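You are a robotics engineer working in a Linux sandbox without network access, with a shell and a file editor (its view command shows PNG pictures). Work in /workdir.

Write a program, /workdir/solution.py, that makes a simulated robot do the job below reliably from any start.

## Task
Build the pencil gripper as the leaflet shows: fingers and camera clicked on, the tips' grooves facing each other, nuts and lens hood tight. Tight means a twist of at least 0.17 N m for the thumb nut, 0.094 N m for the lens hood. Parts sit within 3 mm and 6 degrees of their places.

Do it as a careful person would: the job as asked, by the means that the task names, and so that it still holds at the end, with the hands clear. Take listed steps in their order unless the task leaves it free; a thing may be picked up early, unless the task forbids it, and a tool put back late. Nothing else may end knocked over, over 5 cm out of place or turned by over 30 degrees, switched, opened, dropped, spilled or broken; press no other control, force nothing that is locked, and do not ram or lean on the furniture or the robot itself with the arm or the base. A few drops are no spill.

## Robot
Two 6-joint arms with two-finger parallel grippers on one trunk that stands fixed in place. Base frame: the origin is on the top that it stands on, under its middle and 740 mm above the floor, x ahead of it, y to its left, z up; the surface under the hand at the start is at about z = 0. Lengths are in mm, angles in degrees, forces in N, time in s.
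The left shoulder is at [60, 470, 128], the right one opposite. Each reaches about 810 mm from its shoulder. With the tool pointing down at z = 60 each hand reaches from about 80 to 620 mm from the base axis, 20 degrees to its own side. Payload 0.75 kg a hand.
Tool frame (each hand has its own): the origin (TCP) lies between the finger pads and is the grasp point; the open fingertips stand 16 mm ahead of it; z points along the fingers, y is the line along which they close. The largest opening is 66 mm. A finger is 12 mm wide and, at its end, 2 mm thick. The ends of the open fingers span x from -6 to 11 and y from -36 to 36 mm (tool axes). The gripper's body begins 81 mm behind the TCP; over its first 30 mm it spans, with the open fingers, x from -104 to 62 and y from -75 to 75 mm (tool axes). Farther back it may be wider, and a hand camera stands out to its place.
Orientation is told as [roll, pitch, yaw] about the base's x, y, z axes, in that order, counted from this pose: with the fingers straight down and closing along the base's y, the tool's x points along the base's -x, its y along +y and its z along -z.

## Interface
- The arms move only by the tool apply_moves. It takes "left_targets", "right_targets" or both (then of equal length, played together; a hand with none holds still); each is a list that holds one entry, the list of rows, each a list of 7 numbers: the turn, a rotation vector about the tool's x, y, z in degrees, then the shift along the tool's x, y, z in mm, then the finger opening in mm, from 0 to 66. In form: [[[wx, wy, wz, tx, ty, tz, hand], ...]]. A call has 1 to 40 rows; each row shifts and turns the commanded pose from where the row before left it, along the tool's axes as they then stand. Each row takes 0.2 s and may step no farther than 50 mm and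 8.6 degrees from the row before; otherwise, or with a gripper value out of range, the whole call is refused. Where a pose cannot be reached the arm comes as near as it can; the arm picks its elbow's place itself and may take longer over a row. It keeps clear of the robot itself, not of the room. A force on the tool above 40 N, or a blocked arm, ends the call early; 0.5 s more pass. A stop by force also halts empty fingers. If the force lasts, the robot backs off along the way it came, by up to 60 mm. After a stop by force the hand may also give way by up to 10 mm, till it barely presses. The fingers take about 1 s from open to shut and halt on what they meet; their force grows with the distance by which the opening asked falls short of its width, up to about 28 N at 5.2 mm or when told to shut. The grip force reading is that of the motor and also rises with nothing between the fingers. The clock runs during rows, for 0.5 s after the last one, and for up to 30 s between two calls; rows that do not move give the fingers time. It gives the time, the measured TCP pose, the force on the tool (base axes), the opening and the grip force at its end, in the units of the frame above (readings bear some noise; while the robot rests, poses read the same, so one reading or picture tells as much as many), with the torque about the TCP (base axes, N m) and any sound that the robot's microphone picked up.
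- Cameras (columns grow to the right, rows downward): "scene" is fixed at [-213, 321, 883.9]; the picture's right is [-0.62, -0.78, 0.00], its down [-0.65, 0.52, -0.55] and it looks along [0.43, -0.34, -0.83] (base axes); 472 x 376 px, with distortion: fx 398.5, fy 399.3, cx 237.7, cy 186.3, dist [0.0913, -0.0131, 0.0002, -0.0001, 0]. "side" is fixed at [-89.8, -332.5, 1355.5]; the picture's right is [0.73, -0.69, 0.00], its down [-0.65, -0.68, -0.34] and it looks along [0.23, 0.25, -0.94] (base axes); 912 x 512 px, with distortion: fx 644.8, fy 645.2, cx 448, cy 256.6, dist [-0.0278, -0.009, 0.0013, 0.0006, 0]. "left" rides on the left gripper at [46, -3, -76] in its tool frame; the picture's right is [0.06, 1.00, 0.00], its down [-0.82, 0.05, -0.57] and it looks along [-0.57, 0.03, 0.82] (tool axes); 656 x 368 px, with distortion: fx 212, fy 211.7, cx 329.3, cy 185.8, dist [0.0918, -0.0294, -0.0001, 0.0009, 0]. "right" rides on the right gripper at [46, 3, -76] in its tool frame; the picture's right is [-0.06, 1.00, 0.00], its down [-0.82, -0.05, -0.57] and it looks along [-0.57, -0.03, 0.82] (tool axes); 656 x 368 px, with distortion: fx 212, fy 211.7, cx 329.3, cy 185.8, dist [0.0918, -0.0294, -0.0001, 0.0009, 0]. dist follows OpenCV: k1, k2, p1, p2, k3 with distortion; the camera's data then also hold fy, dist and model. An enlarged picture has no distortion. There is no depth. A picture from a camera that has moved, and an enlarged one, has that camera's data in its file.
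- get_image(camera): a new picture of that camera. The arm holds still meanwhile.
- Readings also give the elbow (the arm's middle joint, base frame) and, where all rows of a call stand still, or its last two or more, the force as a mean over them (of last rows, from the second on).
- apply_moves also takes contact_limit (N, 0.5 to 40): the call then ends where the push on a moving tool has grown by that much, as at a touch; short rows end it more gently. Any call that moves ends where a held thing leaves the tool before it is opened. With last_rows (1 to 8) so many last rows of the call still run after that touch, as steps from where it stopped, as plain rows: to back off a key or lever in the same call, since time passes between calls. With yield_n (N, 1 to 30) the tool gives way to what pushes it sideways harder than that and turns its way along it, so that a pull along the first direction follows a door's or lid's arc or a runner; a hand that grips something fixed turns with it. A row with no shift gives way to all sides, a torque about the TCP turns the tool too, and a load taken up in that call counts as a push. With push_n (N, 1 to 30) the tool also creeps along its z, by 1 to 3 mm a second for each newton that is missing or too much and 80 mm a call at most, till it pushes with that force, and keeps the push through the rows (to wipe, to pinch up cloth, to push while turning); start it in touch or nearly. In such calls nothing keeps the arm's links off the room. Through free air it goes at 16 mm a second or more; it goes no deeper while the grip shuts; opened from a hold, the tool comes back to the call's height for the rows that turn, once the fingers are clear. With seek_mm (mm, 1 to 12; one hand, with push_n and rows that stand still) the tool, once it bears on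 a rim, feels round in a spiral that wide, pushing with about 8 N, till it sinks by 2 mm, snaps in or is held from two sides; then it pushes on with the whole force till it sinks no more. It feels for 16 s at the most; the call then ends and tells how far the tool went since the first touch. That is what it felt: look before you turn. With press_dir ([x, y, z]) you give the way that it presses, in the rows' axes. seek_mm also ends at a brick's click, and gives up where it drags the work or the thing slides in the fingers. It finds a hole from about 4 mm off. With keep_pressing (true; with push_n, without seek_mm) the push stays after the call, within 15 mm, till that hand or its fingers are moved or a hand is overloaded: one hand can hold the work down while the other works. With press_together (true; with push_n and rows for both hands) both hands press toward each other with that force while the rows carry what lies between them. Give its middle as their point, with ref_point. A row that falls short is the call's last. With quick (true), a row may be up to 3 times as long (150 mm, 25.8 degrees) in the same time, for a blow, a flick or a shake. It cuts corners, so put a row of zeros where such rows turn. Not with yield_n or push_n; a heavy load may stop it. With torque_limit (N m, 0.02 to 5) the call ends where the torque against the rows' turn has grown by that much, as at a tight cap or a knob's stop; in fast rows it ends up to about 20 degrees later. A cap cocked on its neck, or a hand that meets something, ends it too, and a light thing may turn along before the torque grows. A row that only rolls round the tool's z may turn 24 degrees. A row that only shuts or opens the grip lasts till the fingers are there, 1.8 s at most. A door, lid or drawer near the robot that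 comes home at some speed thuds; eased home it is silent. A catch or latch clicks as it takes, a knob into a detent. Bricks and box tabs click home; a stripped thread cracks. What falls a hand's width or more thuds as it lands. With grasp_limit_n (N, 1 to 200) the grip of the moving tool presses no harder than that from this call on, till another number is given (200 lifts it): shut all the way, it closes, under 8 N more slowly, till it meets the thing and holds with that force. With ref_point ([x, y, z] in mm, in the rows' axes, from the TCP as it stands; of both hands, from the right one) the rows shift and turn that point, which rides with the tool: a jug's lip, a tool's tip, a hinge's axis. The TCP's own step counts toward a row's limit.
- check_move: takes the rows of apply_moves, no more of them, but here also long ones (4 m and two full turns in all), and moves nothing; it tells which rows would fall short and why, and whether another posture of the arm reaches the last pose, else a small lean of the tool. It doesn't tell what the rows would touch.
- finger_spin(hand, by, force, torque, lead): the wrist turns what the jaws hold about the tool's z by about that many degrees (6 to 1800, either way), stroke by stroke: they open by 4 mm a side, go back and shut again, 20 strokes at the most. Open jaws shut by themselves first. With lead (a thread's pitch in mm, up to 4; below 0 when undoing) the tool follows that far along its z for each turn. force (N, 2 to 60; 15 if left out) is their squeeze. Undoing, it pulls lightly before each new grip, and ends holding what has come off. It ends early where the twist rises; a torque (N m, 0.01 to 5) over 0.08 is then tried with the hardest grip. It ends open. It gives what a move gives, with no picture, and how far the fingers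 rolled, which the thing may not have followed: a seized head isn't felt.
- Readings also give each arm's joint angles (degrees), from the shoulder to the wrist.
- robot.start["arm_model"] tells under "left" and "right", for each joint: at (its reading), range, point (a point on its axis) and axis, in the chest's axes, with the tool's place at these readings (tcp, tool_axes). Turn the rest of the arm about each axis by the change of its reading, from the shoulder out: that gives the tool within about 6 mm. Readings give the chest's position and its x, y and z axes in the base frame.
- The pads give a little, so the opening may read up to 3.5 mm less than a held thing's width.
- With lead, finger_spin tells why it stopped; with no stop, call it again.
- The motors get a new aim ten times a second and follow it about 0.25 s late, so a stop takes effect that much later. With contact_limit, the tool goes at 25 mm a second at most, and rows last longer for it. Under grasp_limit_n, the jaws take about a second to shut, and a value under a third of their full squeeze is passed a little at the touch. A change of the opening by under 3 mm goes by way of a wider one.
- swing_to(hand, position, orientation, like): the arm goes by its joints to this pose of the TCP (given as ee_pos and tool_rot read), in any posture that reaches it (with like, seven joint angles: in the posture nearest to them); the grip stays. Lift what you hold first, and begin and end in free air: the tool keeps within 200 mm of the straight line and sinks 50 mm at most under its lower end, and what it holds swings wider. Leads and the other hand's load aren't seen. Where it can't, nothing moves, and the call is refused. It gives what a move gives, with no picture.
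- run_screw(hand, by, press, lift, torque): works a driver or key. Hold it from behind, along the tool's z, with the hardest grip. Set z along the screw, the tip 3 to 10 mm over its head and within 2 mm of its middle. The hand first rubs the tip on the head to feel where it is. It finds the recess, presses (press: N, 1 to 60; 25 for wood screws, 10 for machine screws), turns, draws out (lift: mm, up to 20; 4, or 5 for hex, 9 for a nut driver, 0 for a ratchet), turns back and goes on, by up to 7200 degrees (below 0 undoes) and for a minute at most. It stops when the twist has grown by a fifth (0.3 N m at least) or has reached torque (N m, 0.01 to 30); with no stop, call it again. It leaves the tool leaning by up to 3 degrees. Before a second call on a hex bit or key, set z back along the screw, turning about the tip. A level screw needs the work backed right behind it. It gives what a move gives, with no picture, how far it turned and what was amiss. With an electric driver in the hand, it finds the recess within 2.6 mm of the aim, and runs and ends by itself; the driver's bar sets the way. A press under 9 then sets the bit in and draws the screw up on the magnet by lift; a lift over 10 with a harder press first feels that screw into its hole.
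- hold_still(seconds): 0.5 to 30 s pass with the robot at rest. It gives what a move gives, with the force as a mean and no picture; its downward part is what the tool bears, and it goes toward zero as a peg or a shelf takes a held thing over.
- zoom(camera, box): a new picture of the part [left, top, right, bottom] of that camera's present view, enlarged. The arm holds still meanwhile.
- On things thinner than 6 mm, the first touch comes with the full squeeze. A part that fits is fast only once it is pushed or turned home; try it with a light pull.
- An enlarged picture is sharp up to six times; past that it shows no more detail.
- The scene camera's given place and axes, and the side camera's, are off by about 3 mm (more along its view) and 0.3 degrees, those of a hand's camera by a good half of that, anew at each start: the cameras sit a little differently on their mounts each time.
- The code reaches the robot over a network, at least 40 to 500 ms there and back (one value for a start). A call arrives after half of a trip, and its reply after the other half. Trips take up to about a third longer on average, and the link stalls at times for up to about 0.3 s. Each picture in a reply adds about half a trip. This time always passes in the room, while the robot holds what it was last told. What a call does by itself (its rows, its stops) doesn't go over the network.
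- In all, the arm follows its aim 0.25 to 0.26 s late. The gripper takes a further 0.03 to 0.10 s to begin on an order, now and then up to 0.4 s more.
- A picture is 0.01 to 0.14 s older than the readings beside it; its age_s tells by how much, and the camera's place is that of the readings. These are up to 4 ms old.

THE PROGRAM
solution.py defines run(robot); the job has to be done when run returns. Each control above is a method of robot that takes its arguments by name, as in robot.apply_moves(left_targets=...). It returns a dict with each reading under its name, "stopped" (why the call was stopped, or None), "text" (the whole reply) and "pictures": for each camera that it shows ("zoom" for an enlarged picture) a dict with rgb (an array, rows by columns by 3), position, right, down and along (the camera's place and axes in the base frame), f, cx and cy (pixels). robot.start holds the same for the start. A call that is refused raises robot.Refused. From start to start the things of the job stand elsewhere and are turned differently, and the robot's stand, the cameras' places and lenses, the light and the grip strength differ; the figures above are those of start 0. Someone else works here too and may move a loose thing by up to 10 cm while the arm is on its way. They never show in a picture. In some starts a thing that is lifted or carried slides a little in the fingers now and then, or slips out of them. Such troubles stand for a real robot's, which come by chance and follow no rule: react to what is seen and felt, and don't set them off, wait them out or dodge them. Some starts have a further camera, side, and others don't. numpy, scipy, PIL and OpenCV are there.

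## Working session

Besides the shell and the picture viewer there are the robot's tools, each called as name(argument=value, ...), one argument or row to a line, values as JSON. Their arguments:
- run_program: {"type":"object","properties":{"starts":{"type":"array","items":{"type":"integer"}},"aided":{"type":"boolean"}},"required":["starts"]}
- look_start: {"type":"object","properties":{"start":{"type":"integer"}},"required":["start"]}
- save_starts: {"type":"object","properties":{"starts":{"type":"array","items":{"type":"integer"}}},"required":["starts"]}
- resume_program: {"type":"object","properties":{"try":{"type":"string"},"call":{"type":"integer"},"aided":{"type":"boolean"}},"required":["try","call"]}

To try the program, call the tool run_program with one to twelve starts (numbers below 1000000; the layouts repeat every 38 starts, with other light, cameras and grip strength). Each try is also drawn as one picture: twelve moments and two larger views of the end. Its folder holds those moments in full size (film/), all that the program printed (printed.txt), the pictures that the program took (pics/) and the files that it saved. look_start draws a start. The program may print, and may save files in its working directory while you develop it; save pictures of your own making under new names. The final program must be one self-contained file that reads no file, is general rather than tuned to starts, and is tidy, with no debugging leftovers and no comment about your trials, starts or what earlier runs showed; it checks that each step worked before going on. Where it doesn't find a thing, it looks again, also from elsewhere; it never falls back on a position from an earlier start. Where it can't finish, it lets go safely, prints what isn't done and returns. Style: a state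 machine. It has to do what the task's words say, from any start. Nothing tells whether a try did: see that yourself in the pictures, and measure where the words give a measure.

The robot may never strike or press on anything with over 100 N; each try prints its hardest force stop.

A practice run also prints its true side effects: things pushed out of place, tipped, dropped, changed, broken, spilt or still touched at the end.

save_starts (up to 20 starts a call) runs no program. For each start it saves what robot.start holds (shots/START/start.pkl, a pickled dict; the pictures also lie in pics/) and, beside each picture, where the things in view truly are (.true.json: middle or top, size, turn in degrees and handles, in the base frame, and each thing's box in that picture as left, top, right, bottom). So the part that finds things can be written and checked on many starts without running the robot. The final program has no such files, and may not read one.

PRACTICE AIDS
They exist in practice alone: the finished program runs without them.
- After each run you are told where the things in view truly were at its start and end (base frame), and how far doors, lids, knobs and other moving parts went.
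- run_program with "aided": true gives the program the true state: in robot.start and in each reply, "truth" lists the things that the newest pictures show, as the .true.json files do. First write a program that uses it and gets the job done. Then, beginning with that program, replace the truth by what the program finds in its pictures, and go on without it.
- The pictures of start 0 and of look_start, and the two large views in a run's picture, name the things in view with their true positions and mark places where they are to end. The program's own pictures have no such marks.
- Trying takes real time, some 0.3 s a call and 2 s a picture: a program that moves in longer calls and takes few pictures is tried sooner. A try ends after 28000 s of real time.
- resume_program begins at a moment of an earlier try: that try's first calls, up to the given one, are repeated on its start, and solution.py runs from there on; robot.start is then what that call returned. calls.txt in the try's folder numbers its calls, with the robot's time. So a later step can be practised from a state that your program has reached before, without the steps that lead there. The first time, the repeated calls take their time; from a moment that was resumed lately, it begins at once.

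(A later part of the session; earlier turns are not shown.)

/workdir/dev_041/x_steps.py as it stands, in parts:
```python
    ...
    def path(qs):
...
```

run_program(
  starts=[308201,142131,173712,143600,862371,371936,733051,430129,378385,291042,657416,542765],
)

```text
start 308201: the program ran to its end; ended at 2547 s after 1236 calls; force stops 0; side effects: none; picture: runs/041_start308201/film.png
truly, at the start (base frame, mm): gripper motor middle [173.0, 93.0, 28.0], turned -79.0 degrees; driver board middle [352.0, 287.0, 18.0], turned -61.0 degrees; light ring middle [231.0, 173.0, 4.0], turned 174.0 degrees; motor shell middle [458.0, 114.0, 12.0], turned -20.0 degrees; jaw guide middle [162.0, 322.0, 8.0], turned -111.0 degrees; pinion middle [556.0, -231.0, 5.0], turned -140.0 degrees; slotted cover middle [453.0, 321.0, 15.0], turned -63.0 degrees; ball bearing middle [315.0, -164.0, 5.0], turned -51.0 degrees; toothed jaw middle [344.0, -283.0, 17.0], turned -60.0 degrees; grooved tip middle [221.0, -149.0, 15.0], turned -126.0 degrees; toothed jaw middle [398.0, -208.0, 17.0], turned 74.0 degrees; grooved tip middle [481.0, -276.0, 15.0], turned 28.0 degrees; camera post middle [314.0, -103.0, 25.0], turned 121.0 degrees; thumb nut middle [485.0, 1.0, 12.0], turned 24.0 degrees; gripper finger middle [136.0, -250.0, 26.0], turned -83.0 degrees; thumb nut middle [293.0, -231.0, 12.0], turned 174.0 degrees
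truly, at the end (base frame, mm): gripper motor middle [320.0, 0.0, 56.0], turned -90.0 degrees; driver board middle [320.0, -28.0, 41.0], turned -90.0 degrees; light ring middle [320.0, 0.0, 32.0], turned -90.0 degrees; motor shell middle [320.0, 0.0, 48.0], turned 90.0 degrees; jaw guide middle [320.0, 0.0, 68.0], turned 90.0 degrees; pinion middle [320.0, 1.0, 70.0], turned -149.0 degrees; slotted cover middle [320.0, 0.0, 79.0], turned 90.0 degrees; ball bearing middle [320.0, 0.0, 79.0], turned 120.0 degrees; toothed jaw middle [304.0, 1.0, 82.0], turned 90.0 degrees; grooved tip middle [320.0, 15.0, 138.0], turned -89.0 degrees; toothed jaw middle [338.0, 0.0, 82.0], turned -90.0 degrees; grooved tip middle [320.0, -15.0, 138.0], turned 90.0 degrees; camera post middle [368.0, 0.0, 53.0], turned 176.0 degrees; thumb nut middle [320.0, -46.0, 94.0], turned -111.0 degrees; gripper finger middle [330.0, 16.0, 113.0], turned -89.0 degrees; thumb nut middle [320.0, 46.0, 94.0], turned -161.0 degrees
a part has left the hand
the hand does not come to rest round the lens hood
the gripper is built

start 142131: the program ran to its end; ended at 1799 s after 1029 calls; force stops 0; side effects: none; picture: runs/041_start142131/film.png
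truly, at the start (base frame, mm): gripper motor middle [369.0, 125.0, 28.0], turned 107.0 degrees; driver board middle [457.0, 187.0, 18.0], turned -70.0 degrees; light ring middle [168.0, 100.0, 4.0], turned -170.0 degrees; motor shell middle [455.0, 300.0, 12.0], turned -10.0 degrees; jaw guide middle [174.0, 246.0, 8.0], turned 131.0 degrees; pinion middle [113.0, -41.0, 5.0], turned 19.0 degrees; slotted cover middle [314.0, 235.0, 15.0], turned -69.0 degrees; ball bearing middle [418.0, 86.0, 5.0], turned 60.0 degrees; toothed jaw middle [135.0, -157.0, 17.0], turned 11.0 degrees; grooved tip middle [195.0, -74.0, 15.0], turned 161.0 degrees; toothed jaw middle [185.0, 11.0, 17.0], turned -76.0 degrees; grooved tip middle [197.0, -181.0, 15.0], turned -144.0 degrees; camera post middle [434.0, -118.0, 25.0], turned 164.0 degrees; thumb nut middle [403.0, -223.0, 12.0], turned 103.0 degrees; gripper finger middle [447.0, -51.0, 26.0], turned -14.0 degrees; thumb nut middle [236.0, -27.0, 12.0], turned 74.0 degrees
truly, at the end (base frame, mm): gripper motor middle [320.0, 0.0, 56.0], turned 90.0 degrees; driver board middle [320.0, -28.0, 41.0], turned -90.0 degrees; light ring middle [320.0, -1.0, 32.0], turned -90.0 degrees; motor shell middle [320.0, -1.0, 48.0], turned 90.0 degrees; jaw guide middle [320.0, 0.0, 68.0], turned -90.0 degrees; pinion middle [320.0, 0.0, 70.0], turned -33.0 degrees; slotted cover middle [320.0, 0.0, 79.0], turned 90.0 degrees; ball bearing middle [320.0, 0.0, 79.0], turned -179.0 degrees; toothed jaw middle [303.0, 1.0, 82.0], turned 90.0 degrees; grooved tip middle [320.0, 15.0, 138.0], turned -91.0 degrees; toothed jaw middle [337.0, -1.0, 82.0], turned -90.0 degrees; grooved tip middle [319.0, -15.0, 138.0], turned 89.0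 degrees; camera post middle [368.0, 0.0, 53.0], turned -94.0 degrees; thumb nut middle [320.0, -46.0, 94.0], turned 104.0 degrees; gripper finger middle [310.0, -15.0, 113.0], turned 89.0 degrees; thumb nut middle [320.0, 46.0, 94.0], turned 5.0 degrees
the gripper is built

start 173712: the program ran to its end; ended at 1999 s after 1140 calls; force stops 0; side effects: none; picture: runs/041_start173712/film.png
truly, at the start (base frame, mm): gripper motor middle [301.0, -113.0, 28.0], turned -82.0 degrees; driver board middle [448.0, 197.0, 18.0], turned -53.0 degrees; light ring middle [157.0, 307.0, 4.0], turned -7.0 degrees; motor shell middle [300.0, 183.0, 12.0], turned 83.0 degrees; jaw guide middle [67.0, 151.0, 8.0], turned 108.0 degrees; pinion middle [189.0, 210.0, 5.0], turned 36.0 degrees; slotted cover middle [304.0, 389.0, 15.0], turned -113.0 degrees; ball bearing middle [327.0, -58.0, 5.0], turned -23.0 degrees; toothed jaw middle [311.0, -317.0, 17.0], turned 135.0 degrees; grooved tip middle [54.0, -229.0, 15.0], turned -170.0 degrees; toothed jaw middle [450.0, -200.0, 17.0], turned 120.0 degrees; grooved tip middle [384.0, -87.0, 15.0], turned -135.0 degrees; camera post middle [178.0, 125.0, 25.0], turned 15.0 degrees; thumb nut middle [255.0, -139.0, 12.0], turned 2.0 degrees; gripper finger middle [288.0, -242.0, 26.0], turned -151.0 degrees; thumb nut middle [214.0, -288.0, 12.0], turned 112.0 degrees
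truly, at the end (base frame, mm): gripper motor middle [270.0, 50.0, 56.0], turned 180.0 degrees; driver board middle [270.0, 22.0, 41.0], turned -90.0 degrees; light ring middle [270.0, 50.0, 32.0], turned -90.0 degrees; motor shell middle [270.0, 49.0, 48.0], turned 90.0 degrees; jaw guide middle [270.0, 50.0, 68.0], turned 90.0 degrees; pinion middle [271.0, 50.0, 70.0], turned 1.0 degrees; slotted cover middle [270.0, 50.0, 79.0], turned 90.0 degrees; ball bearing middle [270.0, 50.0, 79.0], turned -29.0 degrees; toothed jaw middle [253.0, 51.0, 82.0], turned 90.0 degrees; grooved tip middle [270.0, 67.0, 138.0], turned -91.0 degrees; toothed jaw middle [287.0, 51.0, 82.0], turned -90.0 degrees; grooved tip middle [270.0, 34.0, 138.0], turned 89.0 degrees; camera post middle [318.0, 50.0, 53.0], turned -89.0 degrees; thumb nut middle [270.0, 4.0, 94.0], turned -153.0 degrees; gripper finger middle [261.0, 35.0, 113.0], turned 90.0 degrees; thumb nut middle [270.0, 96.0, 94.0], turned 96.0 degrees
a part has left the hand
the thumb nut is not where it was
the gripper is built

start 143600: the program ran to its end; ended at 1945 s after 1112 calls; force stops 0; side effects: none; picture: runs/041_start143600/film.png
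truly, at the start (base frame, mm): gripper motor middle [533.0, 222.0, 28.0], turned 136.0 degrees; driver board middle [421.0, 147.0, 18.0], turned -75.0 degrees; light ring middle [118.0, 127.0, 4.0], turned -8.0 degrees; motor shell middle [303.0, 127.0, 12.0], turned -100.0 degrees; jaw guide middle [180.0, 287.0, 8.0], turned -116.0 degrees; pinion middle [147.0, 54.0, 5.0], turned 140.0 degrees; slotted cover middle [390.0, 272.0, 15.0], turned -124.0 degrees; ball bearing middle [438.0, -230.0, 5.0], turned 81.0 degrees; toothed jaw middle [156.0, -265.0, 17.0], turned 2.0 degrees; grooved tip middle [452.0, -285.0, 15.0], turned -140.0 degrees; toothed jaw middle [419.0, 8.0, 17.0], turned -14.0 degrees; grooved tip middle [374.0, -152.0, 15.0], turned 126.0 degrees; camera post middle [168.0, -60.0, 25.0], turned -140.0 degrees; thumb nut middle [353.0, 20.0, 12.0], turned -63.0 degrees; gripper finger middle [240.0, -197.0, 26.0], turned 82.0 degrees; thumb nut middle [24.0, -239.0, 12.0], turned -162.0 degrees
truly, at the end (base frame, mm): gripper motor middle [270.0, -50.0, 56.0], turned 90.0 degrees; driver board middle [270.0, -77.0, 41.0], turned 90.0 degrees; light ring middle [270.0, -50.0, 32.0], turned -90.0 degrees; motor shell middle [270.0, -50.0, 48.0], turned 90.0 degrees; jaw guide middle [270.0, -50.0, 68.0], turned 90.0 degrees; pinion middle [270.0, -51.0, 70.0], turned 143.0 degrees; slotted cover middle [270.0, -50.0, 79.0], turned -90.0 degrees; ball bearing middle [270.0, -51.0, 79.0], turned 90.0 degrees; toothed jaw middle [287.0, -51.0, 82.0], turned -90.0 degrees; grooved tip middle [270.0, -35.0, 138.0], turned -90.0 degrees; toothed jaw middle [254.0, -49.0, 82.0], turned 89.0 degrees; grooved tip middle [270.0, -65.0, 138.0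], turned 90.0 degrees; camera post middle [318.0, -50.0, 53.0], turned -2.0 degrees; thumb nut middle [270.0, -96.0, 94.0], turned 119.0 degrees; gripper finger middle [261.0, -65.0, 113.0], turned 90.0 degrees; thumb nut middle [270.0, -4.0, 94.0], turned 143.0 degrees
the gripper is built

start 862371: the program ran to its end; ended at 2004 s after 1152 calls; force stops 0; side effects: none; picture: runs/041_start862371/film.png
truly, at the start (base frame, mm): gripper motor middle [106.0, -12.0, 28.0], turned 58.0 degrees; driver board middle [409.0, 155.0, 18.0], turned -127.0 degrees; light ring middle [182.0, 173.0, 4.0], turned 6.0 degrees; motor shell middle [405.0, 5.0, 12.0], turned -129.0 degrees; jaw guide middle [189.0, 334.0, 8.0], turned 169.0 degrees; pinion middle [370.0, -197.0, 5.0], turned -141.0 degrees; slotted cover middle [340.0, 290.0, 15.0], turned -85.0 degrees; ball bearing middle [347.0, 145.0, 5.0], turned 41.0 degrees; toothed jaw middle [216.0, -258.0, 17.0], turned -147.0 degrees; grooved tip middle [343.0, -404.0, 15.0], turned -35.0 degrees; toothed jaw middle [450.0, -170.0, 17.0], turned -132.0 degrees; grooved tip middle [326.0, -271.0, 15.0], turned -155.0 degrees; camera post middle [381.0, -93.0, 25.0], turned 95.0 degrees; thumb nut middle [106.0, -118.0, 12.0], turned -118.0 degrees; gripper finger middle [440.0, -249.0, 26.0], turned 96.0 degrees; thumb nut middle [278.0, -312.0, 12.0], turned -54.0 degrees
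truly, at the end (base frame, mm): gripper motor middle [270.0, -50.0, 56.0], turned 180.0 degrees; driver board middle [270.0, -77.0, 41.0], turned 90.0 degrees; light ring middle [270.0, -50.0, 32.0], turned -90.0 degrees; motor shell middle [270.0, -50.0, 48.0], turned -90.0 degrees; jaw guide middle [270.0, -50.0, 68.0], turned -90.0 degrees; pinion middle [270.0, -51.0, 70.0], turned -91.0 degrees; slotted cover middle [269.0, -50.0, 79.0], turned 90.0 degrees; ball bearing middle [270.0, -50.0, 79.0], turned -45.0 degrees; toothed jaw middle [287.0, -51.0, 82.0], turned -90.0 degrees; grooved tip middle [270.0, -67.0, 138.0], turned 89.0 degrees; toothed jaw middle [253.0, -51.0, 82.0], turned 89.0 degrees; grooved tip middle [270.0, -35.0, 138.0], turned -91.0 degrees; camera post middle [318.0, -50.0, 53.0], turned -176.0 degrees; thumb nut middle [270.0, -4.0, 94.0], turned -175.0 degrees; gripper finger middle [260.0, -67.0, 113.0], turned 89.0 degrees; thumb nut middle [270.0, -96.0, 94.0], turned -69.0 degrees
no clear way was found
the gripper is built

start 371936: the program ran to its end; ended at 2381 s after 1222 calls; force stops 0; side effects: none; picture: runs/041_start371936/film.png
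truly, at the start (base frame, mm): gripper motor middle [588.0, 185.0, 28.0], turned -119.0 degrees; driver board middle [475.0, 170.0, 18.0], turned -60.0 degrees; light ring middle [262.0, 144.0, 4.0], turned -96.0 degrees; motor shell middle [262.0, 315.0, 12.0], turned -73.0 degrees; jaw guide middle [211.0, -16.0, 8.0], turned 85.0 degrees; pinion middle [406.0, 60.0, 5.0], turned -90.0 degrees; slotted cover middle [402.0, 283.0, 15.0], turned -59.0 degrees; ball bearing middle [296.0, -232.0, 5.0], turned -60.0 degrees; toothed jaw middle [458.0, -196.0, 17.0], turned -112.0 degrees; grooved tip middle [87.0, -199.0, 15.0], turned 140.0 degrees; toothed jaw middle [294.0, -368.0, 17.0], turned 3.0 degrees; grooved tip middle [78.0, -286.0, 15.0], turned 161.0 degrees; camera post middle [281.0, -314.0, 25.0], turned 5.0 degrees; thumb nut middle [451.0, -9.0, 12.0], turned 99.0 degrees; gripper finger middle [515.0, -337.0, 26.0], turned 126.0 degrees; thumb nut middle [426.0, -83.0, 12.0], turned -98.0 degrees
truly, at the end (base frame, mm): gripper motor middle [320.0, -50.0, 56.0], turned 180.0 degrees; driver board middle [320.0, -78.0, 41.0], turned -90.0 degrees; light ring middle [320.0, -50.0, 32.0], turned 90.0 degrees; motor shell middle [320.0, -50.0, 48.0], turned 90.0 degrees; jaw guide middle [320.0, -50.0, 68.0], turned 90.0 degrees; pinion middle [320.0, -49.0, 70.0], turned -96.0 degrees; slotted cover middle [320.0, -50.0, 79.0], turned 90.0 degrees; ball bearing middle [320.0, -50.0, 79.0], turned -92.0 degrees; toothed jaw middle [337.0, -50.0, 82.0], turned -90.0 degrees; grooved tip middle [320.0, -34.0, 138.0], turned -90.0 degrees; toothed jaw middle [303.0, -49.0, 82.0], turned 89.0 degrees; grooved tip middle [320.0, -65.0, 138.0],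 turned 89.0 degrees; camera post middle [368.0, -50.0, 53.0], turned 178.0 degrees; thumb nut middle [320.0, -96.0, 94.0], turned 90.0 degrees; gripper finger middle [311.0, -65.0, 113.0], turned 89.0 degrees; thumb nut middle [320.0, -4.0, 94.0], turned 29.0 degrees
no way was found to take the toothed jaw to its seat
the toothed jaw is not where it was
the ball bearing is not where it was
the gripper is built

start 733051: the program ran to its end; ended at 1825 s after 1052 calls; force stops 0; side effects: none; picture: runs/041_start733051/film.png
truly, at the start (base frame, mm): gripper motor middle [400.0, 293.0, 28.0], turned 171.0 degrees; driver board middle [426.0, 196.0, 18.0], turned -110.0 degrees; light ring middle [162.0, 103.0, 4.0], turned -163.0 degrees; motor shell middle [377.0, 85.0, 12.0], turned 175.0 degrees; jaw guide middle [112.0, 330.0, 8.0], turned 119.0 degrees; pinion middle [384.0, -191.0, 5.0], turned -134.0 degrees; slotted cover middle [264.0, 277.0, 15.0], turned -121.0 degrees; ball bearing middle [249.0, -343.0, 5.0], turned -157.0 degrees; toothed jaw middle [393.0, -104.0, 17.0], turned 64.0 degrees; grooved tip middle [385.0, 17.0, 15.0], turned 30.0 degrees; toothed jaw middle [163.0, -152.0, 17.0], turned -73.0 degrees; grooved tip middle [225.0, -211.0, 15.0], turned -93.0 degrees; camera post middle [267.0, 66.0, 25.0], turned 40.0 degrees; thumb nut middle [273.0, -276.0, 12.0], turned 132.0 degrees; gripper finger middle [116.0, -99.0, 26.0], turned -10.0 degrees; thumb nut middle [377.0, -351.0, 12.0], turned -178.0 degrees
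truly, at the end (base frame, mm): gripper motor middle [270.0, -50.0, 56.0], turned -90.0 degrees; driver board middle [270.0, -77.0, 41.0], turned 90.0 degrees; light ring middle [270.0, -50.0, 32.0], turned -90.0 degrees; motor shell middle [270.0, -50.0, 48.0], turned -90.0 degrees; jaw guide middle [270.0, -50.0, 68.0], turned -90.0 degrees; pinion middle [270.0, -50.0, 70.0], turned -126.0 degrees; slotted cover middle [270.0, -51.0, 79.0], turned 90.0 degrees; ball bearing middle [270.0, -50.0, 79.0], turned -132.0 degrees; toothed jaw middle [254.0, -49.0, 82.0], turned 89.0 degrees; grooved tip middle [271.0, -66.0, 138.0], turned 89.0 degrees; toothed jaw middle [287.0, -50.0, 82.0], turned -90.0 degrees; grooved tip middle [271.0, -34.0, 138.0], turned -90.0 degrees; camera post middle [318.0, -50.0, 53.0], turned 89.0 degrees; thumb nut middle [270.0, -96.0, 94.0], turned 120.0 degrees; gripper finger middle [280.0, -34.0, 113.0], turned -90.0 degrees; thumb nut middle [270.0, -4.0, 94.0], turned -154.0 degrees
the gripper is built

start 430129: the program ran to its end; ended at 1820 s after 1054 calls; force stops 0; side effects: none; picture: runs/041_start430129/film.png
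truly, at the start (base frame, mm): gripper motor middle [410.0, -108.0, 28.0], turned 31.0 degrees; driver board middle [336.0, 137.0, 18.0], turned -79.0 degrees; light ring middle [125.0, 28.0, 4.0], turned -61.0 degrees; motor shell middle [108.0, 199.0, 12.0], turned 30.0 degrees; jaw guide middle [537.0, 311.0, 8.0], turned 27.0 degrees; pinion middle [364.0, -169.0, 5.0], turned -1.0 degrees; slotted cover middle [334.0, 267.0, 15.0], turned -69.0 degrees; ball bearing middle [210.0, 51.0, 5.0], turned -26.0 degrees; toothed jaw middle [134.0, -331.0, 17.0], turned 178.0 degrees; grooved tip middle [386.0, -216.0, 15.0], turned 55.0 degrees; toothed jaw middle [211.0, -92.0, 17.0], turned 156.0 degrees; grooved tip middle [438.0, -413.0, 15.0], turned 68.0 degrees; camera post middle [207.0, -239.0, 25.0], turned -33.0 degrees; thumb nut middle [411.0, 85.0, 12.0], turned 126.0 degrees; gripper finger middle [313.0, -194.0, 26.0], turned -166.0 degrees; thumb nut middle [101.0, -244.0, 12.0], turned -49.0 degrees
truly, at the end (base frame, mm): gripper motor middle [320.0, -1.0, 56.0], turned 90.0 degrees; light ring middle [320.0, 0.0, 32.0], turned 90.0 degrees; motor shell middle [320.0, 0.0, 48.0], turned 90.0 degrees; jaw guide middle [320.0, 0.0, 68.0], turned 90.0 degrees; pinion middle [320.0, 0.0, 70.0], turned -57.0 degrees; slotted cover middle [320.0, 0.0, 79.0], turned 90.0 degrees; ball bearing middle [320.0, 0.0, 79.0], turned 98.0 degrees; toothed jaw middle [303.0, 0.0, 82.0], turned 90.0 degrees; grooved tip middle [320.0, 16.0, 138.0], turned -90.0 degrees; toothed jaw middle [337.0, 0.0, 82.0], turned -90.0 degrees; grooved tip middle [319.0, -16.0, 138.0], turned 90.0 degrees; camera post middle [368.0, 0.0, 53.0], turned 87.0 degrees; thumb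 nut middle [320.0, 46.0, 94.0], turned 95.0 degrees; gripper finger middle [310.0, -16.0, 113.0], turned 90.0 degrees; thumb nut middle [320.0, -46.0, 94.0], turned -98.0 degrees; gripper finger middle [330.0, 17.0, 113.0], turned -90.0 degrees
the gripper is built

start 378385: the program ran to its end; ended at 2167 s after 1157 calls; force stops 0; side effects: none; picture: runs/041_start378385/film.png
truly, at the start (base frame, mm): gripper motor middle [149.0, 82.0, 28.0], turned -26.0 degrees; driver board middle [434.0, 237.0, 18.0], turned -67.0 degrees; light ring middle [549.0, 344.0, 4.0], turned 110.0 degrees; motor shell middle [439.0, 60.0, 12.0], turned -70.0 degrees; jaw guide middle [227.0, 301.0, 8.0], turned 85.0 degrees; pinion middle [157.0, -324.0, 5.0], turned -53.0 degrees; slotted cover middle [305.0, 333.0, 15.0], turned -90.0 degrees; ball bearing middle [499.0, -87.0, 5.0], turned 132.0 degrees; toothed jaw middle [240.0, -128.0, 17.0], turned 178.0 degrees; grooved tip middle [286.0, -402.0, 15.0], turned 27.0 degrees; toothed jaw middle [503.0, -292.0, 17.0], turned -175.0 degrees; grooved tip middle [367.0, -374.0, 15.0], turned 97.0 degrees; camera post middle [158.0, -1.0, 25.0], turned 123.0 degrees; thumb nut middle [326.0, 121.0, 12.0], turned -136.0 degrees; gripper finger middle [308.0, -326.0, 26.0], turned 47.0 degrees; thumb nut middle [240.0, -222.0, 12.0], turned -94.0 degrees
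truly, at the end (base frame, mm): gripper motor middle [320.0, 0.0, 56.0], turned 0.0 degrees; light ring middle [320.0, 0.0, 32.0], turned 90.0 degrees; motor shell middle [320.0, -1.0, 48.0], turned -90.0 degrees; jaw guide middle [320.0, -1.0, 68.0], turned -90.0 degrees; pinion middle [320.0, 0.0, 70.0], turned 178.0 degrees; slotted cover middle [320.0, 0.0, 79.0], turned 90.0 degrees; ball bearing middle [320.0, 0.0, 79.0], turned 124.0 degrees; toothed jaw middle [337.0, 0.0, 82.0], turned -90.0 degrees; grooved tip middle [320.0, -16.0, 138.0], turned 89.0 degrees; toothed jaw middle [303.0, 0.0, 82.0], turned 89.0 degrees; grooved tip middle [319.0, 16.0, 138.0], turned -90.0 degrees; camera post middle [368.0, 0.0, 53.0], turned 177.0 degrees; thumb nut middle [320.0, 46.0, 94.0], turned -173.0 degrees; gripper finger middle [311.0, -16.0, 113.0], turned 89.0 degrees; thumb nut middle [320.0, -46.0, 94.0], turned -107.0 degrees; gripper finger middle [329.0, 16.0, 113.0], turned -90.0 degrees
the lens hood is not where it was
the gripper is built

start 291042: the program ran to its end; ended at 2049 s after 1148 calls; force stops 0; side effects: none; picture: runs/041_start291042/film.png
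truly, at the start (base frame, mm): gripper motor middle [489.0, 218.0, 28.0], turned -159.0 degrees; driver board middle [349.0, 167.0, 18.0], turned -83.0 degrees; light ring middle [151.0, 64.0, 4.0], turned 135.0 degrees; motor shell middle [91.0, 262.0, 12.0], turned -96.0 degrees; jaw guide middle [217.0, 238.0, 8.0], turned -84.0 degrees; pinion middle [288.0, 73.0, 5.0], turned 64.0 degrees; slotted cover middle [320.0, 274.0, 15.0], turned -117.0 degrees; ball bearing middle [177.0, -109.0, 5.0], turned -13.0 degrees; toothed jaw middle [255.0, -281.0, 17.0], turned 113.0 degrees; grooved tip middle [129.0, -355.0, 15.0], turned 74.0 degrees; toothed jaw middle [247.0, -176.0, 17.0], turned -59.0 degrees; grooved tip middle [193.0, -179.0, 15.0], turned -21.0 degrees; camera post middle [168.0, -257.0, 25.0], turned 127.0 degrees; thumb nut middle [371.0, 85.0, 12.0], turned 35.0 degrees; gripper finger middle [232.0, -352.0, 26.0], turned -75.0 degrees; thumb nut middle [329.0, -391.0, 12.0], turned -74.0 degrees
truly, at the end (base frame, mm): gripper motor middle [270.0, -50.0, 56.0], turned 180.0 degrees; light ring middle [270.0, -50.0, 32.0], turned 90.0 degrees; motor shell middle [270.0, -50.0, 48.0], turned 90.0 degrees; jaw guide middle [271.0, -50.0, 68.0], turned 90.0 degrees; pinion middle [270.0, -50.0, 70.0], turned -124.0 degrees; slotted cover middle [271.0, -50.0, 79.0], turned 90.0 degrees; ball bearing middle [270.0, -50.0, 79.0], turned -16.0 degrees; toothed jaw middle [254.0, -50.0, 82.0], turned 89.0 degrees; grooved tip middle [270.0, -66.0, 138.0], turned 90.0 degrees; toothed jaw middle [287.0, -51.0, 82.0], turned -91.0 degrees; grooved tip middle [270.0, -34.0, 138.0], turned -90.0 degrees; camera post middle [318.0, -50.0, 53.0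], turned -91.0 degrees; thumb nut middle [270.0, -4.0, 94.0], turned -93.0 degrees; gripper finger middle [261.0, -66.0, 113.0], turned 89.0 degrees; thumb nut middle [270.0, -96.0, 94.0], turned 16.0 degrees; gripper finger middle [280.0, -35.0, 113.0], turned -91.0 degrees
the grip on the jaw guide is not as wide as it should be
the thumb nut is not seen in the hand
a part has left the hand
the gripper is built

start 657416: the program ran to its end; ended at 1697 s after 1002 calls; force stops 0; side effects: none; picture: runs/041_start657416/film.png
truly, at the start (base frame, mm): gripper motor middle [101.0, -20.0, 28.0], turned 119.0 degrees; driver board middle [368.0, 108.0, 18.0], turned -84.0 degrees; light ring middle [101.0, 159.0, 4.0], turned 15.0 degrees; motor shell middle [288.0, 140.0, 12.0], turned -93.0 degrees; jaw guide middle [114.0, 285.0, 8.0], turned -54.0 degrees; pinion middle [198.0, 35.0, 5.0], turned -127.0 degrees; slotted cover middle [315.0, 302.0, 15.0], turned -114.0 degrees; ball bearing middle [343.0, -438.0, 5.0], turned -1.0 degrees; toothed jaw middle [243.0, -212.0, 17.0], turned 96.0 degrees; grooved tip middle [322.0, -326.0, 15.0], turned 5.0 degrees; toothed jaw middle [126.0, -87.0, 17.0], turned -174.0 degrees; grooved tip middle [410.0, -439.0, 15.0], turned 137.0 degrees; camera post middle [6.0, -159.0, 25.0], turned 39.0 degrees; thumb nut middle [356.0, -157.0, 12.0], turned 78.0 degrees; gripper finger middle [358.0, -238.0, 26.0], turned 8.0 degrees; thumb nut middle [147.0, -278.0, 12.0], turned -127.0 degrees
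truly, at the end (base frame, mm): gripper motor middle [270.0, -50.0, 56.0], turned 180.0 degrees; driver board middle [270.0, -78.0, 41.0], turned -90.0 degrees; light ring middle [270.0, -51.0, 32.0], turned -90.0 degrees; motor shell middle [270.0, -51.0, 48.0], turned 90.0 degrees; jaw guide middle [270.0, -50.0, 68.0], turned 90.0 degrees; pinion middle [271.0, -49.0, 70.0], turned 147.0 degrees; slotted cover middle [270.0, -50.0, 79.0], turned 90.0 degrees; ball bearing middle [270.0, -50.0, 79.0], turned 58.0 degrees; toothed jaw middle [253.0, -49.0, 82.0], turned 89.0 degrees; grooved tip middle [270.0, -65.0, 138.0], turned 89.0 degrees; toothed jaw middle [287.0, -50.0, 82.0], turned -91.0 degrees; grooved tip middle [271.0, -33.0, 138.0], turned -92.0 degrees; camera post middle [318.0, -50.0, 53.0], turned 89.0 degrees; thumb nut middle [270.0, -4.0, 94.0], turned 71.0 degrees; gripper finger middle [280.0, -34.0, 113.0], turned -91.0 degrees; thumb nut middle [270.0, -96.0, 94.0], turned -139.0 degrees
the motor is not where it was
the gripper is built

start 542765: the program ran to its end; ended at 1778 s after 1073 calls; force stops 0; side effects: none; picture: runs/041_start542765/film.png
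truly, at the start (base frame, mm): gripper motor middle [369.0, 125.0, 28.0], turned 107.0 degrees; driver board middle [457.0, 187.0, 18.0], turned -70.0 degrees; light ring middle [168.0, 100.0, 4.0], turned -170.0 degrees; motor shell middle [455.0, 300.0, 12.0], turned -10.0 degrees; jaw guide middle [174.0, 246.0, 8.0], turned 131.0 degrees; pinion middle [113.0, -41.0, 5.0], turned 19.0 degrees; slotted cover middle [314.0, 235.0, 15.0], turned -69.0 degrees; ball bearing middle [418.0, 86.0, 5.0], turned 60.0 degrees; toothed jaw middle [135.0, -157.0, 17.0], turned 11.0 degrees; grooved tip middle [195.0, -74.0, 15.0], turned 161.0 degrees; toothed jaw middle [185.0, 11.0, 17.0], turned -76.0 degrees; grooved tip middle [197.0, -181.0, 15.0], turned -144.0 degrees; camera post middle [434.0, -118.0, 25.0], turned 164.0 degrees; thumb nut middle [403.0, -223.0, 12.0], turned 103.0 degrees; gripper finger middle [447.0, -51.0, 26.0], turned -14.0 degrees; thumb nut middle [236.0, -27.0, 12.0], turned 74.0 degrees
truly, at the end (base frame, mm): gripper motor middle [320.0, 0.0, 56.0], turned 90.0 degrees; light ring middle [320.0, 0.0, 32.0], turned 90.0 degrees; motor shell middle [320.0, 0.0, 48.0], turned 90.0 degrees; jaw guide middle [320.0, 0.0, 68.0], turned -90.0 degrees; pinion middle [320.0, 0.0, 70.0], turned -58.0 degrees; slotted cover middle [320.0, 0.0, 79.0], turned 90.0 degrees; ball bearing middle [320.0, 0.0, 79.0], turned -178.0 degrees; toothed jaw middle [303.0, 0.0, 82.0], turned 90.0 degrees; grooved tip middle [320.0, 16.0, 138.0], turned -90.0 degrees; toothed jaw middle [337.0, 0.0, 82.0], turned -90.0 degrees; grooved tip middle [319.0, -16.0, 138.0], turned 90.0 degrees; camera post middle [368.0, 0.0, 53.0], turned -94.0 degrees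; thumb nut middle [320.0, -46.0, 94.0], turned 94.0 degrees; gripper finger middle [310.0, -16.0, 113.0], turned 90.0 degrees; thumb nut middle [320.0, 46.0, 94.0], turned 2.0 degrees; gripper finger middle [329.0, 16.0, 113.0], turned -90.0 degrees
the gripper is built
```

```bash
cd /workdir; grep -n -A6 '^BOARD' dev/p_parts.py; cat dev/last.py; cat dev/brd.py; python dev/last.py '041_*' 1; cp /tmp/last.jpg /tmp/last1.jpg; python dev/last.py '041_*' 3; cp /tmp/last.jpg /tmp/last3.jpg
```

```text
103:BOARD = Kind('driver board', board_shape(), 180, [(0, 0, 17, 'y', 36), (3.6, 0, 17, 'y', 36)], [(0, 0, 13, 'z', 26)],
104-             [(1, 0, 0)], rest=HOLDER)
105-MOTOR = Kind('motor', motor_shape(), 90, [(0, 0, 19, 'y', 29.8)], [(0, 0, 28, 'z', 56)], [(1, 0, 0)])
106-RING = Kind('light ring', plate(0, 8, 'mint', [rect(76, 48.1)], 6.4), 180, [(0, 0, 7.4, 'y', 56)],
107-            [(x, 0, 7.4, 'y', 56) for x in (-35, 35)] + [(0, y, 7.4, 'y', 4) for y in (-26, 26)], flips=True)
108-SHELL = Kind('motor shell', plate(0, 24, 'black', [rect(76.1, 48.1)], 6.9), 180, [(0, 0, 15, 'y', 56)],
109-             [(x, 0, 18, 'y', 56) for x in (-35, 35)] + [(0, y, 12, 'z', 24) for y in (-24, 24)], [(1, 0, 0), (0, 1, 0)], True)
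import sys,glob,os,cv2,numpy as np
ims=[]
for d in sorted(glob.glob('/workdir/runs/'+sys.argv[1])):
    f=sorted((x for x in glob.glob(d+'/pics/*') if x.endswith(('png','jpg'))),key=lambda x:int(os.path.basename(x).split('_')[0]))[-int(sys.argv[2])]
    im=cv2.resize(cv2.imread(f),(560,314));cv2.putText(im,d.split('_')[-1]+' '+os.path.basename(f),(4,16),0,.5,(0,255,255),1);ims.append(im)
while len(ims)%3: ims.append(ims[0]*0)
cv2.imwrite('/tmp/last.jpg',np.vstack([np.hstack(ims[i:i+3]) for i in range(0,len(ims),3)]))
import sys,glob,os,cv2,numpy as np
ims=[]
for d in sys.argv[1:]:
    fs=sorted((x for x in glob.glob('/workdir/runs/'+d+'/pics/*') if x.endswith(('png','jpg'))),key=lambda x:int(os.path.basename(x).split('_')[0]))
    for f in fs[48:66:2]:
        im=cv2.resize(cv2.imread(f),(520,292));cv2.putText(im,d.split('_')[-1]+' '+os.path.basename(f),(4,16),0,.5,(0,255,255),1);ims.append(im)
while len(ims)%3: ims.append(ims[0]*0)
cv2.imwrite('/tmp/brd.jpg',np.vstack([np.hstack(ims[i:i+3]) for i in range(0,len(ims),3)]))
```

View /tmp/last1.jpg

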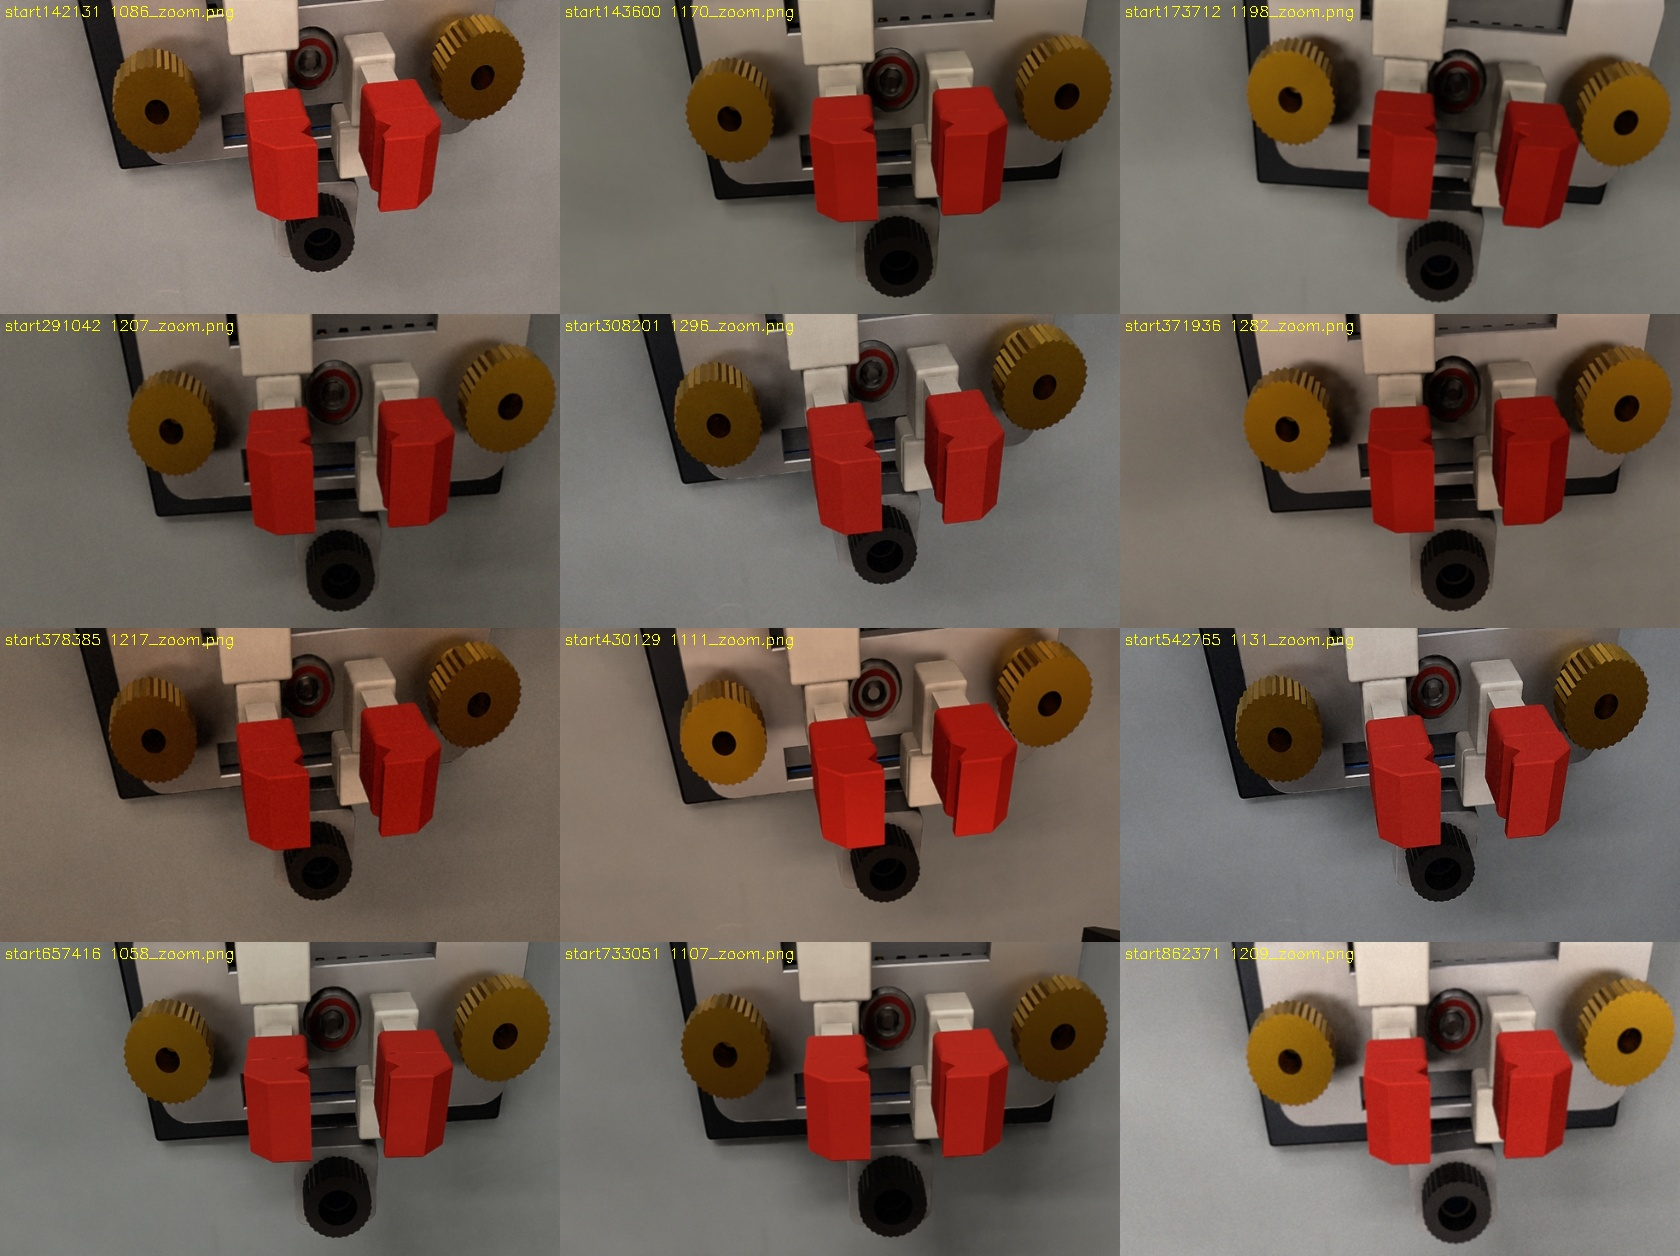

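```bash
cd /workdir; grep -n -A10 'def board_shape' dev/p_parts.py; python dev/brd.py 041_start143600 041_start657416; ls start0 start0/pics; ls shots/0
```

```text
34:def board_shape():
35-    return block(2.5, 36, 0, 26, 'green') + sum(
36-        block(1.5, 10, 9, 22, 'black', x=2 * k, y=-7 * k) + block(1.8, 9.9, 12.8, 16.9, 'metal', x=2.15 * k, y=8 * k)
37-        for k in (-1, 1))
38-
39-
40-def motor_shape():
41-    return (block(29.8, 29.8, 0, 6.2, 'metal', rounding=1.2, top=0) + block(29.8, 29.8, 6.2, 23.8, 'black', rounding=1.2)
42-            + block(29.8, 29.8, 23.8, 30.3, 'metal', rounding=1.2, foot=0) + solid(pin(5.8, 0, 30.3, 56, 1.4, 2.3), 'metal'))
43-
44-
start0:
pics

start0/pics:
000_left.json
000_left.png
000_right.json
000_right.png
000_scene.json
000_scene.png
000_side.json
000_side.png
pics
start.pkl
```

View /tmp/brd.jpg

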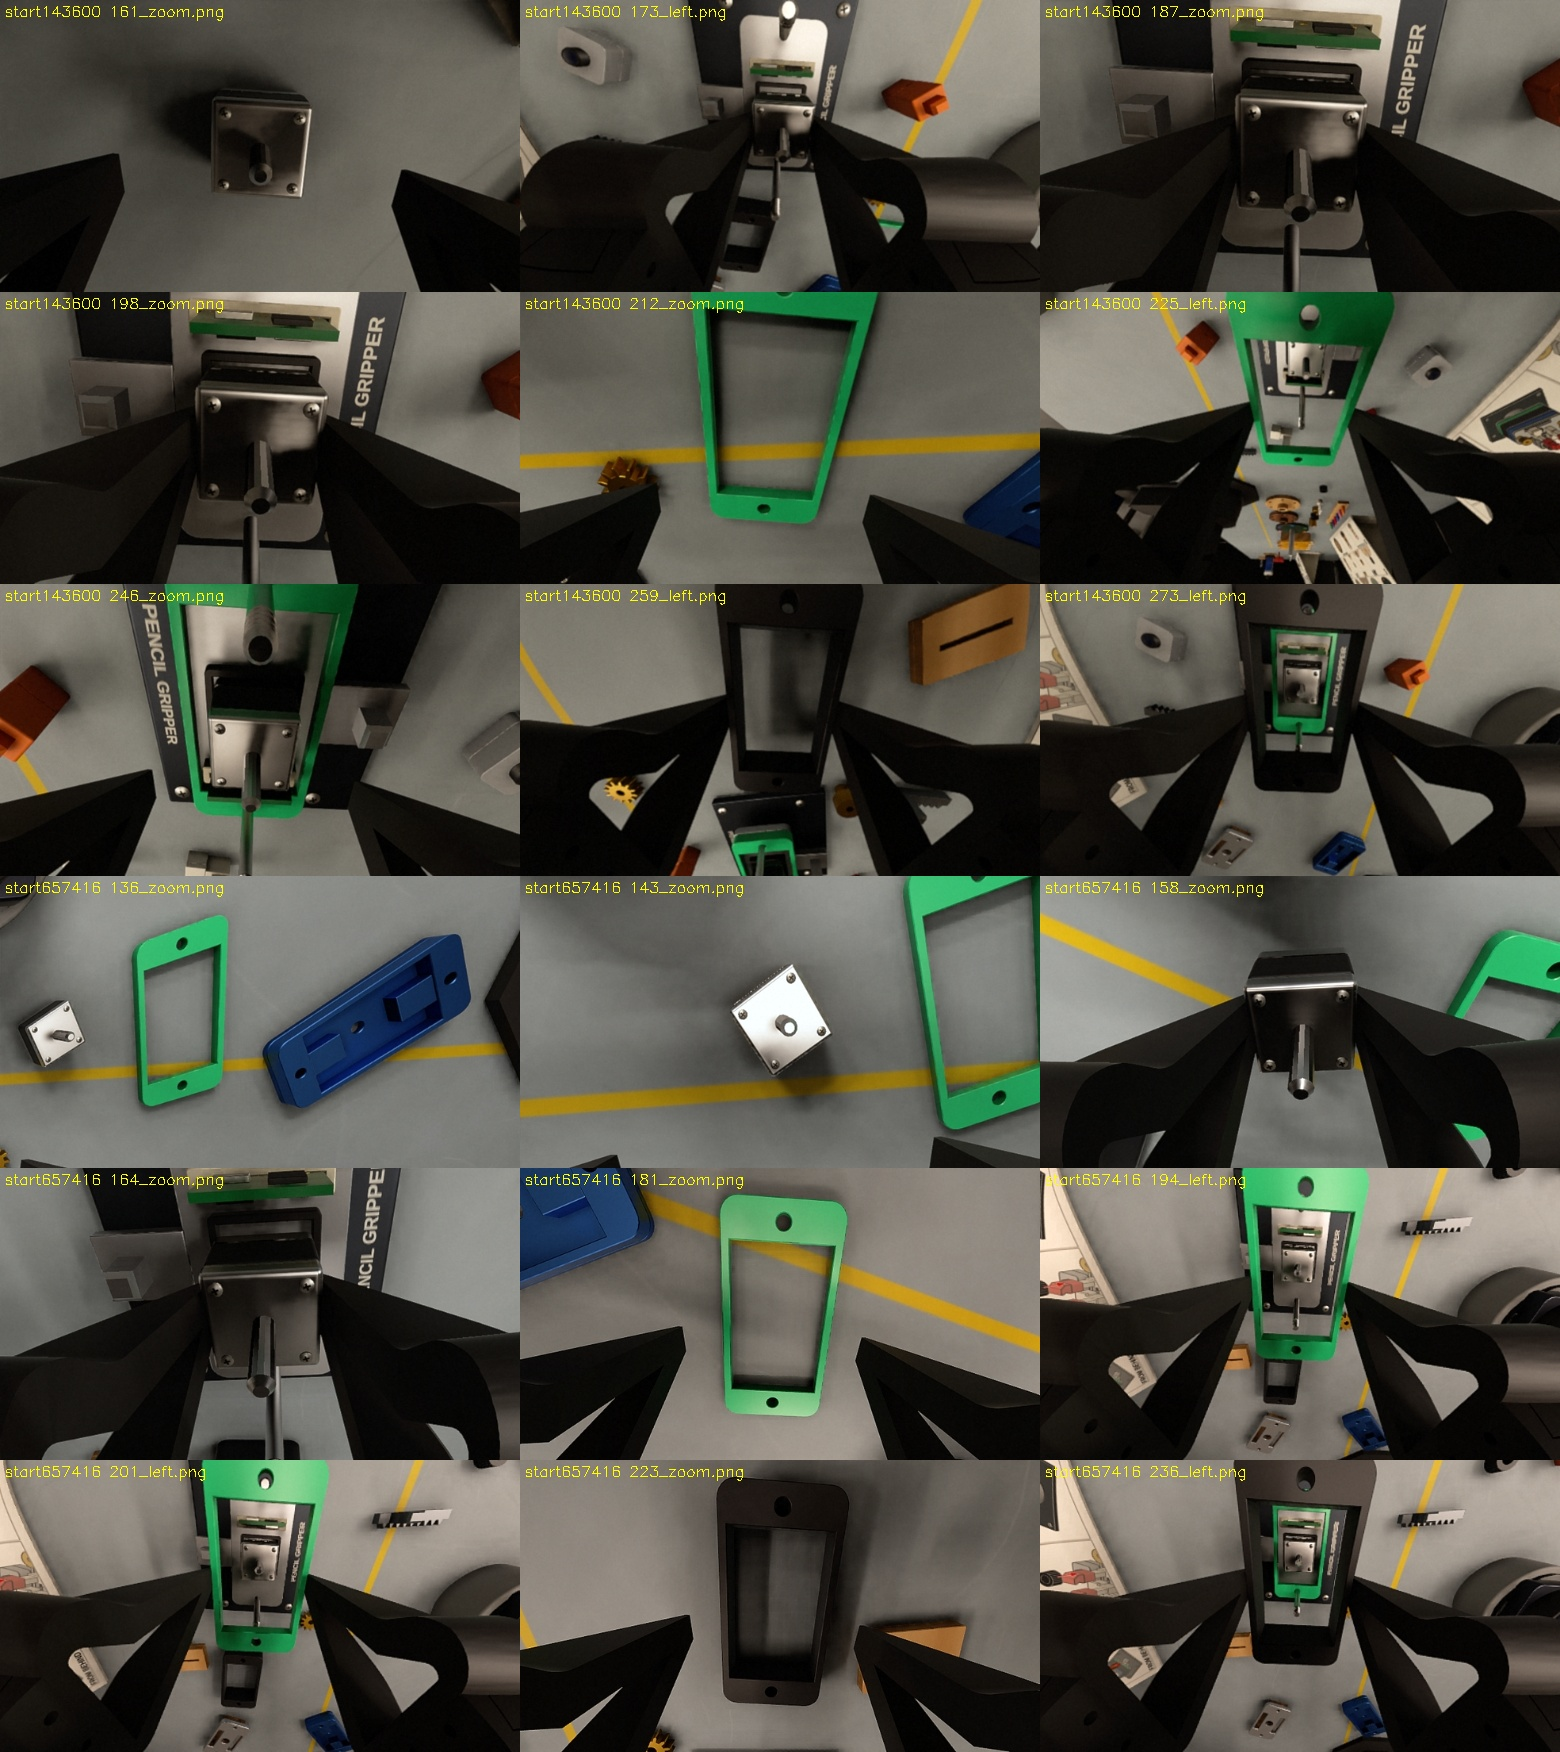

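```bash
cd /workdir; python - <<'E'
import cv2,numpy as np,glob,os
a=cv2.imread('runs/041_start143600/pics/187_zoom.png');b=cv2.imread('runs/041_start657416/pics/164_zoom.png')
fs=sorted(glob.glob('runs/041_start657416/pics/1[67]*'));print(fs)
b=cv2.imread([f for f in fs if 'zoom' in f][-1])
row=[cv2.resize(x[:130,200:480],(780,362),interpolation=cv2.INTER_CUBIC) for x in (a,b)]
out=[np.hstack(row)]
for s in (430129,378385,291042,542765):
    fs=sorted(glob.glob(f'runs/041_start{s}/pics/*.png'),key=lambda x:int(os.path.basename(x).split('_')[0]))
    ims=[]
    for f in fs[44:62:3]:
        im=cv2.resize(cv2.imread(f),(520,292));cv2.putText(im,f'{s} '+os.path.basename(f),(4,16),0,.5,(0,255,255),1);ims.append(im)
    out+= [np.hstack(ims[:3]),np.hstack(ims[3:6])]
cv2.imwrite('/tmp/a.jpg',np.vstack(out[:5]));cv2.imwrite('/tmp/b.jpg',np.vstack(out[5:]))
E
```

```text
['runs/041_start657416/pics/162_right.json', 'runs/041_start657416/pics/162_right.png', 'runs/041_start657416/pics/164_zoom.json', 'runs/041_start657416/pics/164_zoom.png', 'runs/041_start657416/pics/174_zoom.json', 'runs/041_start657416/pics/174_zoom.png']
```

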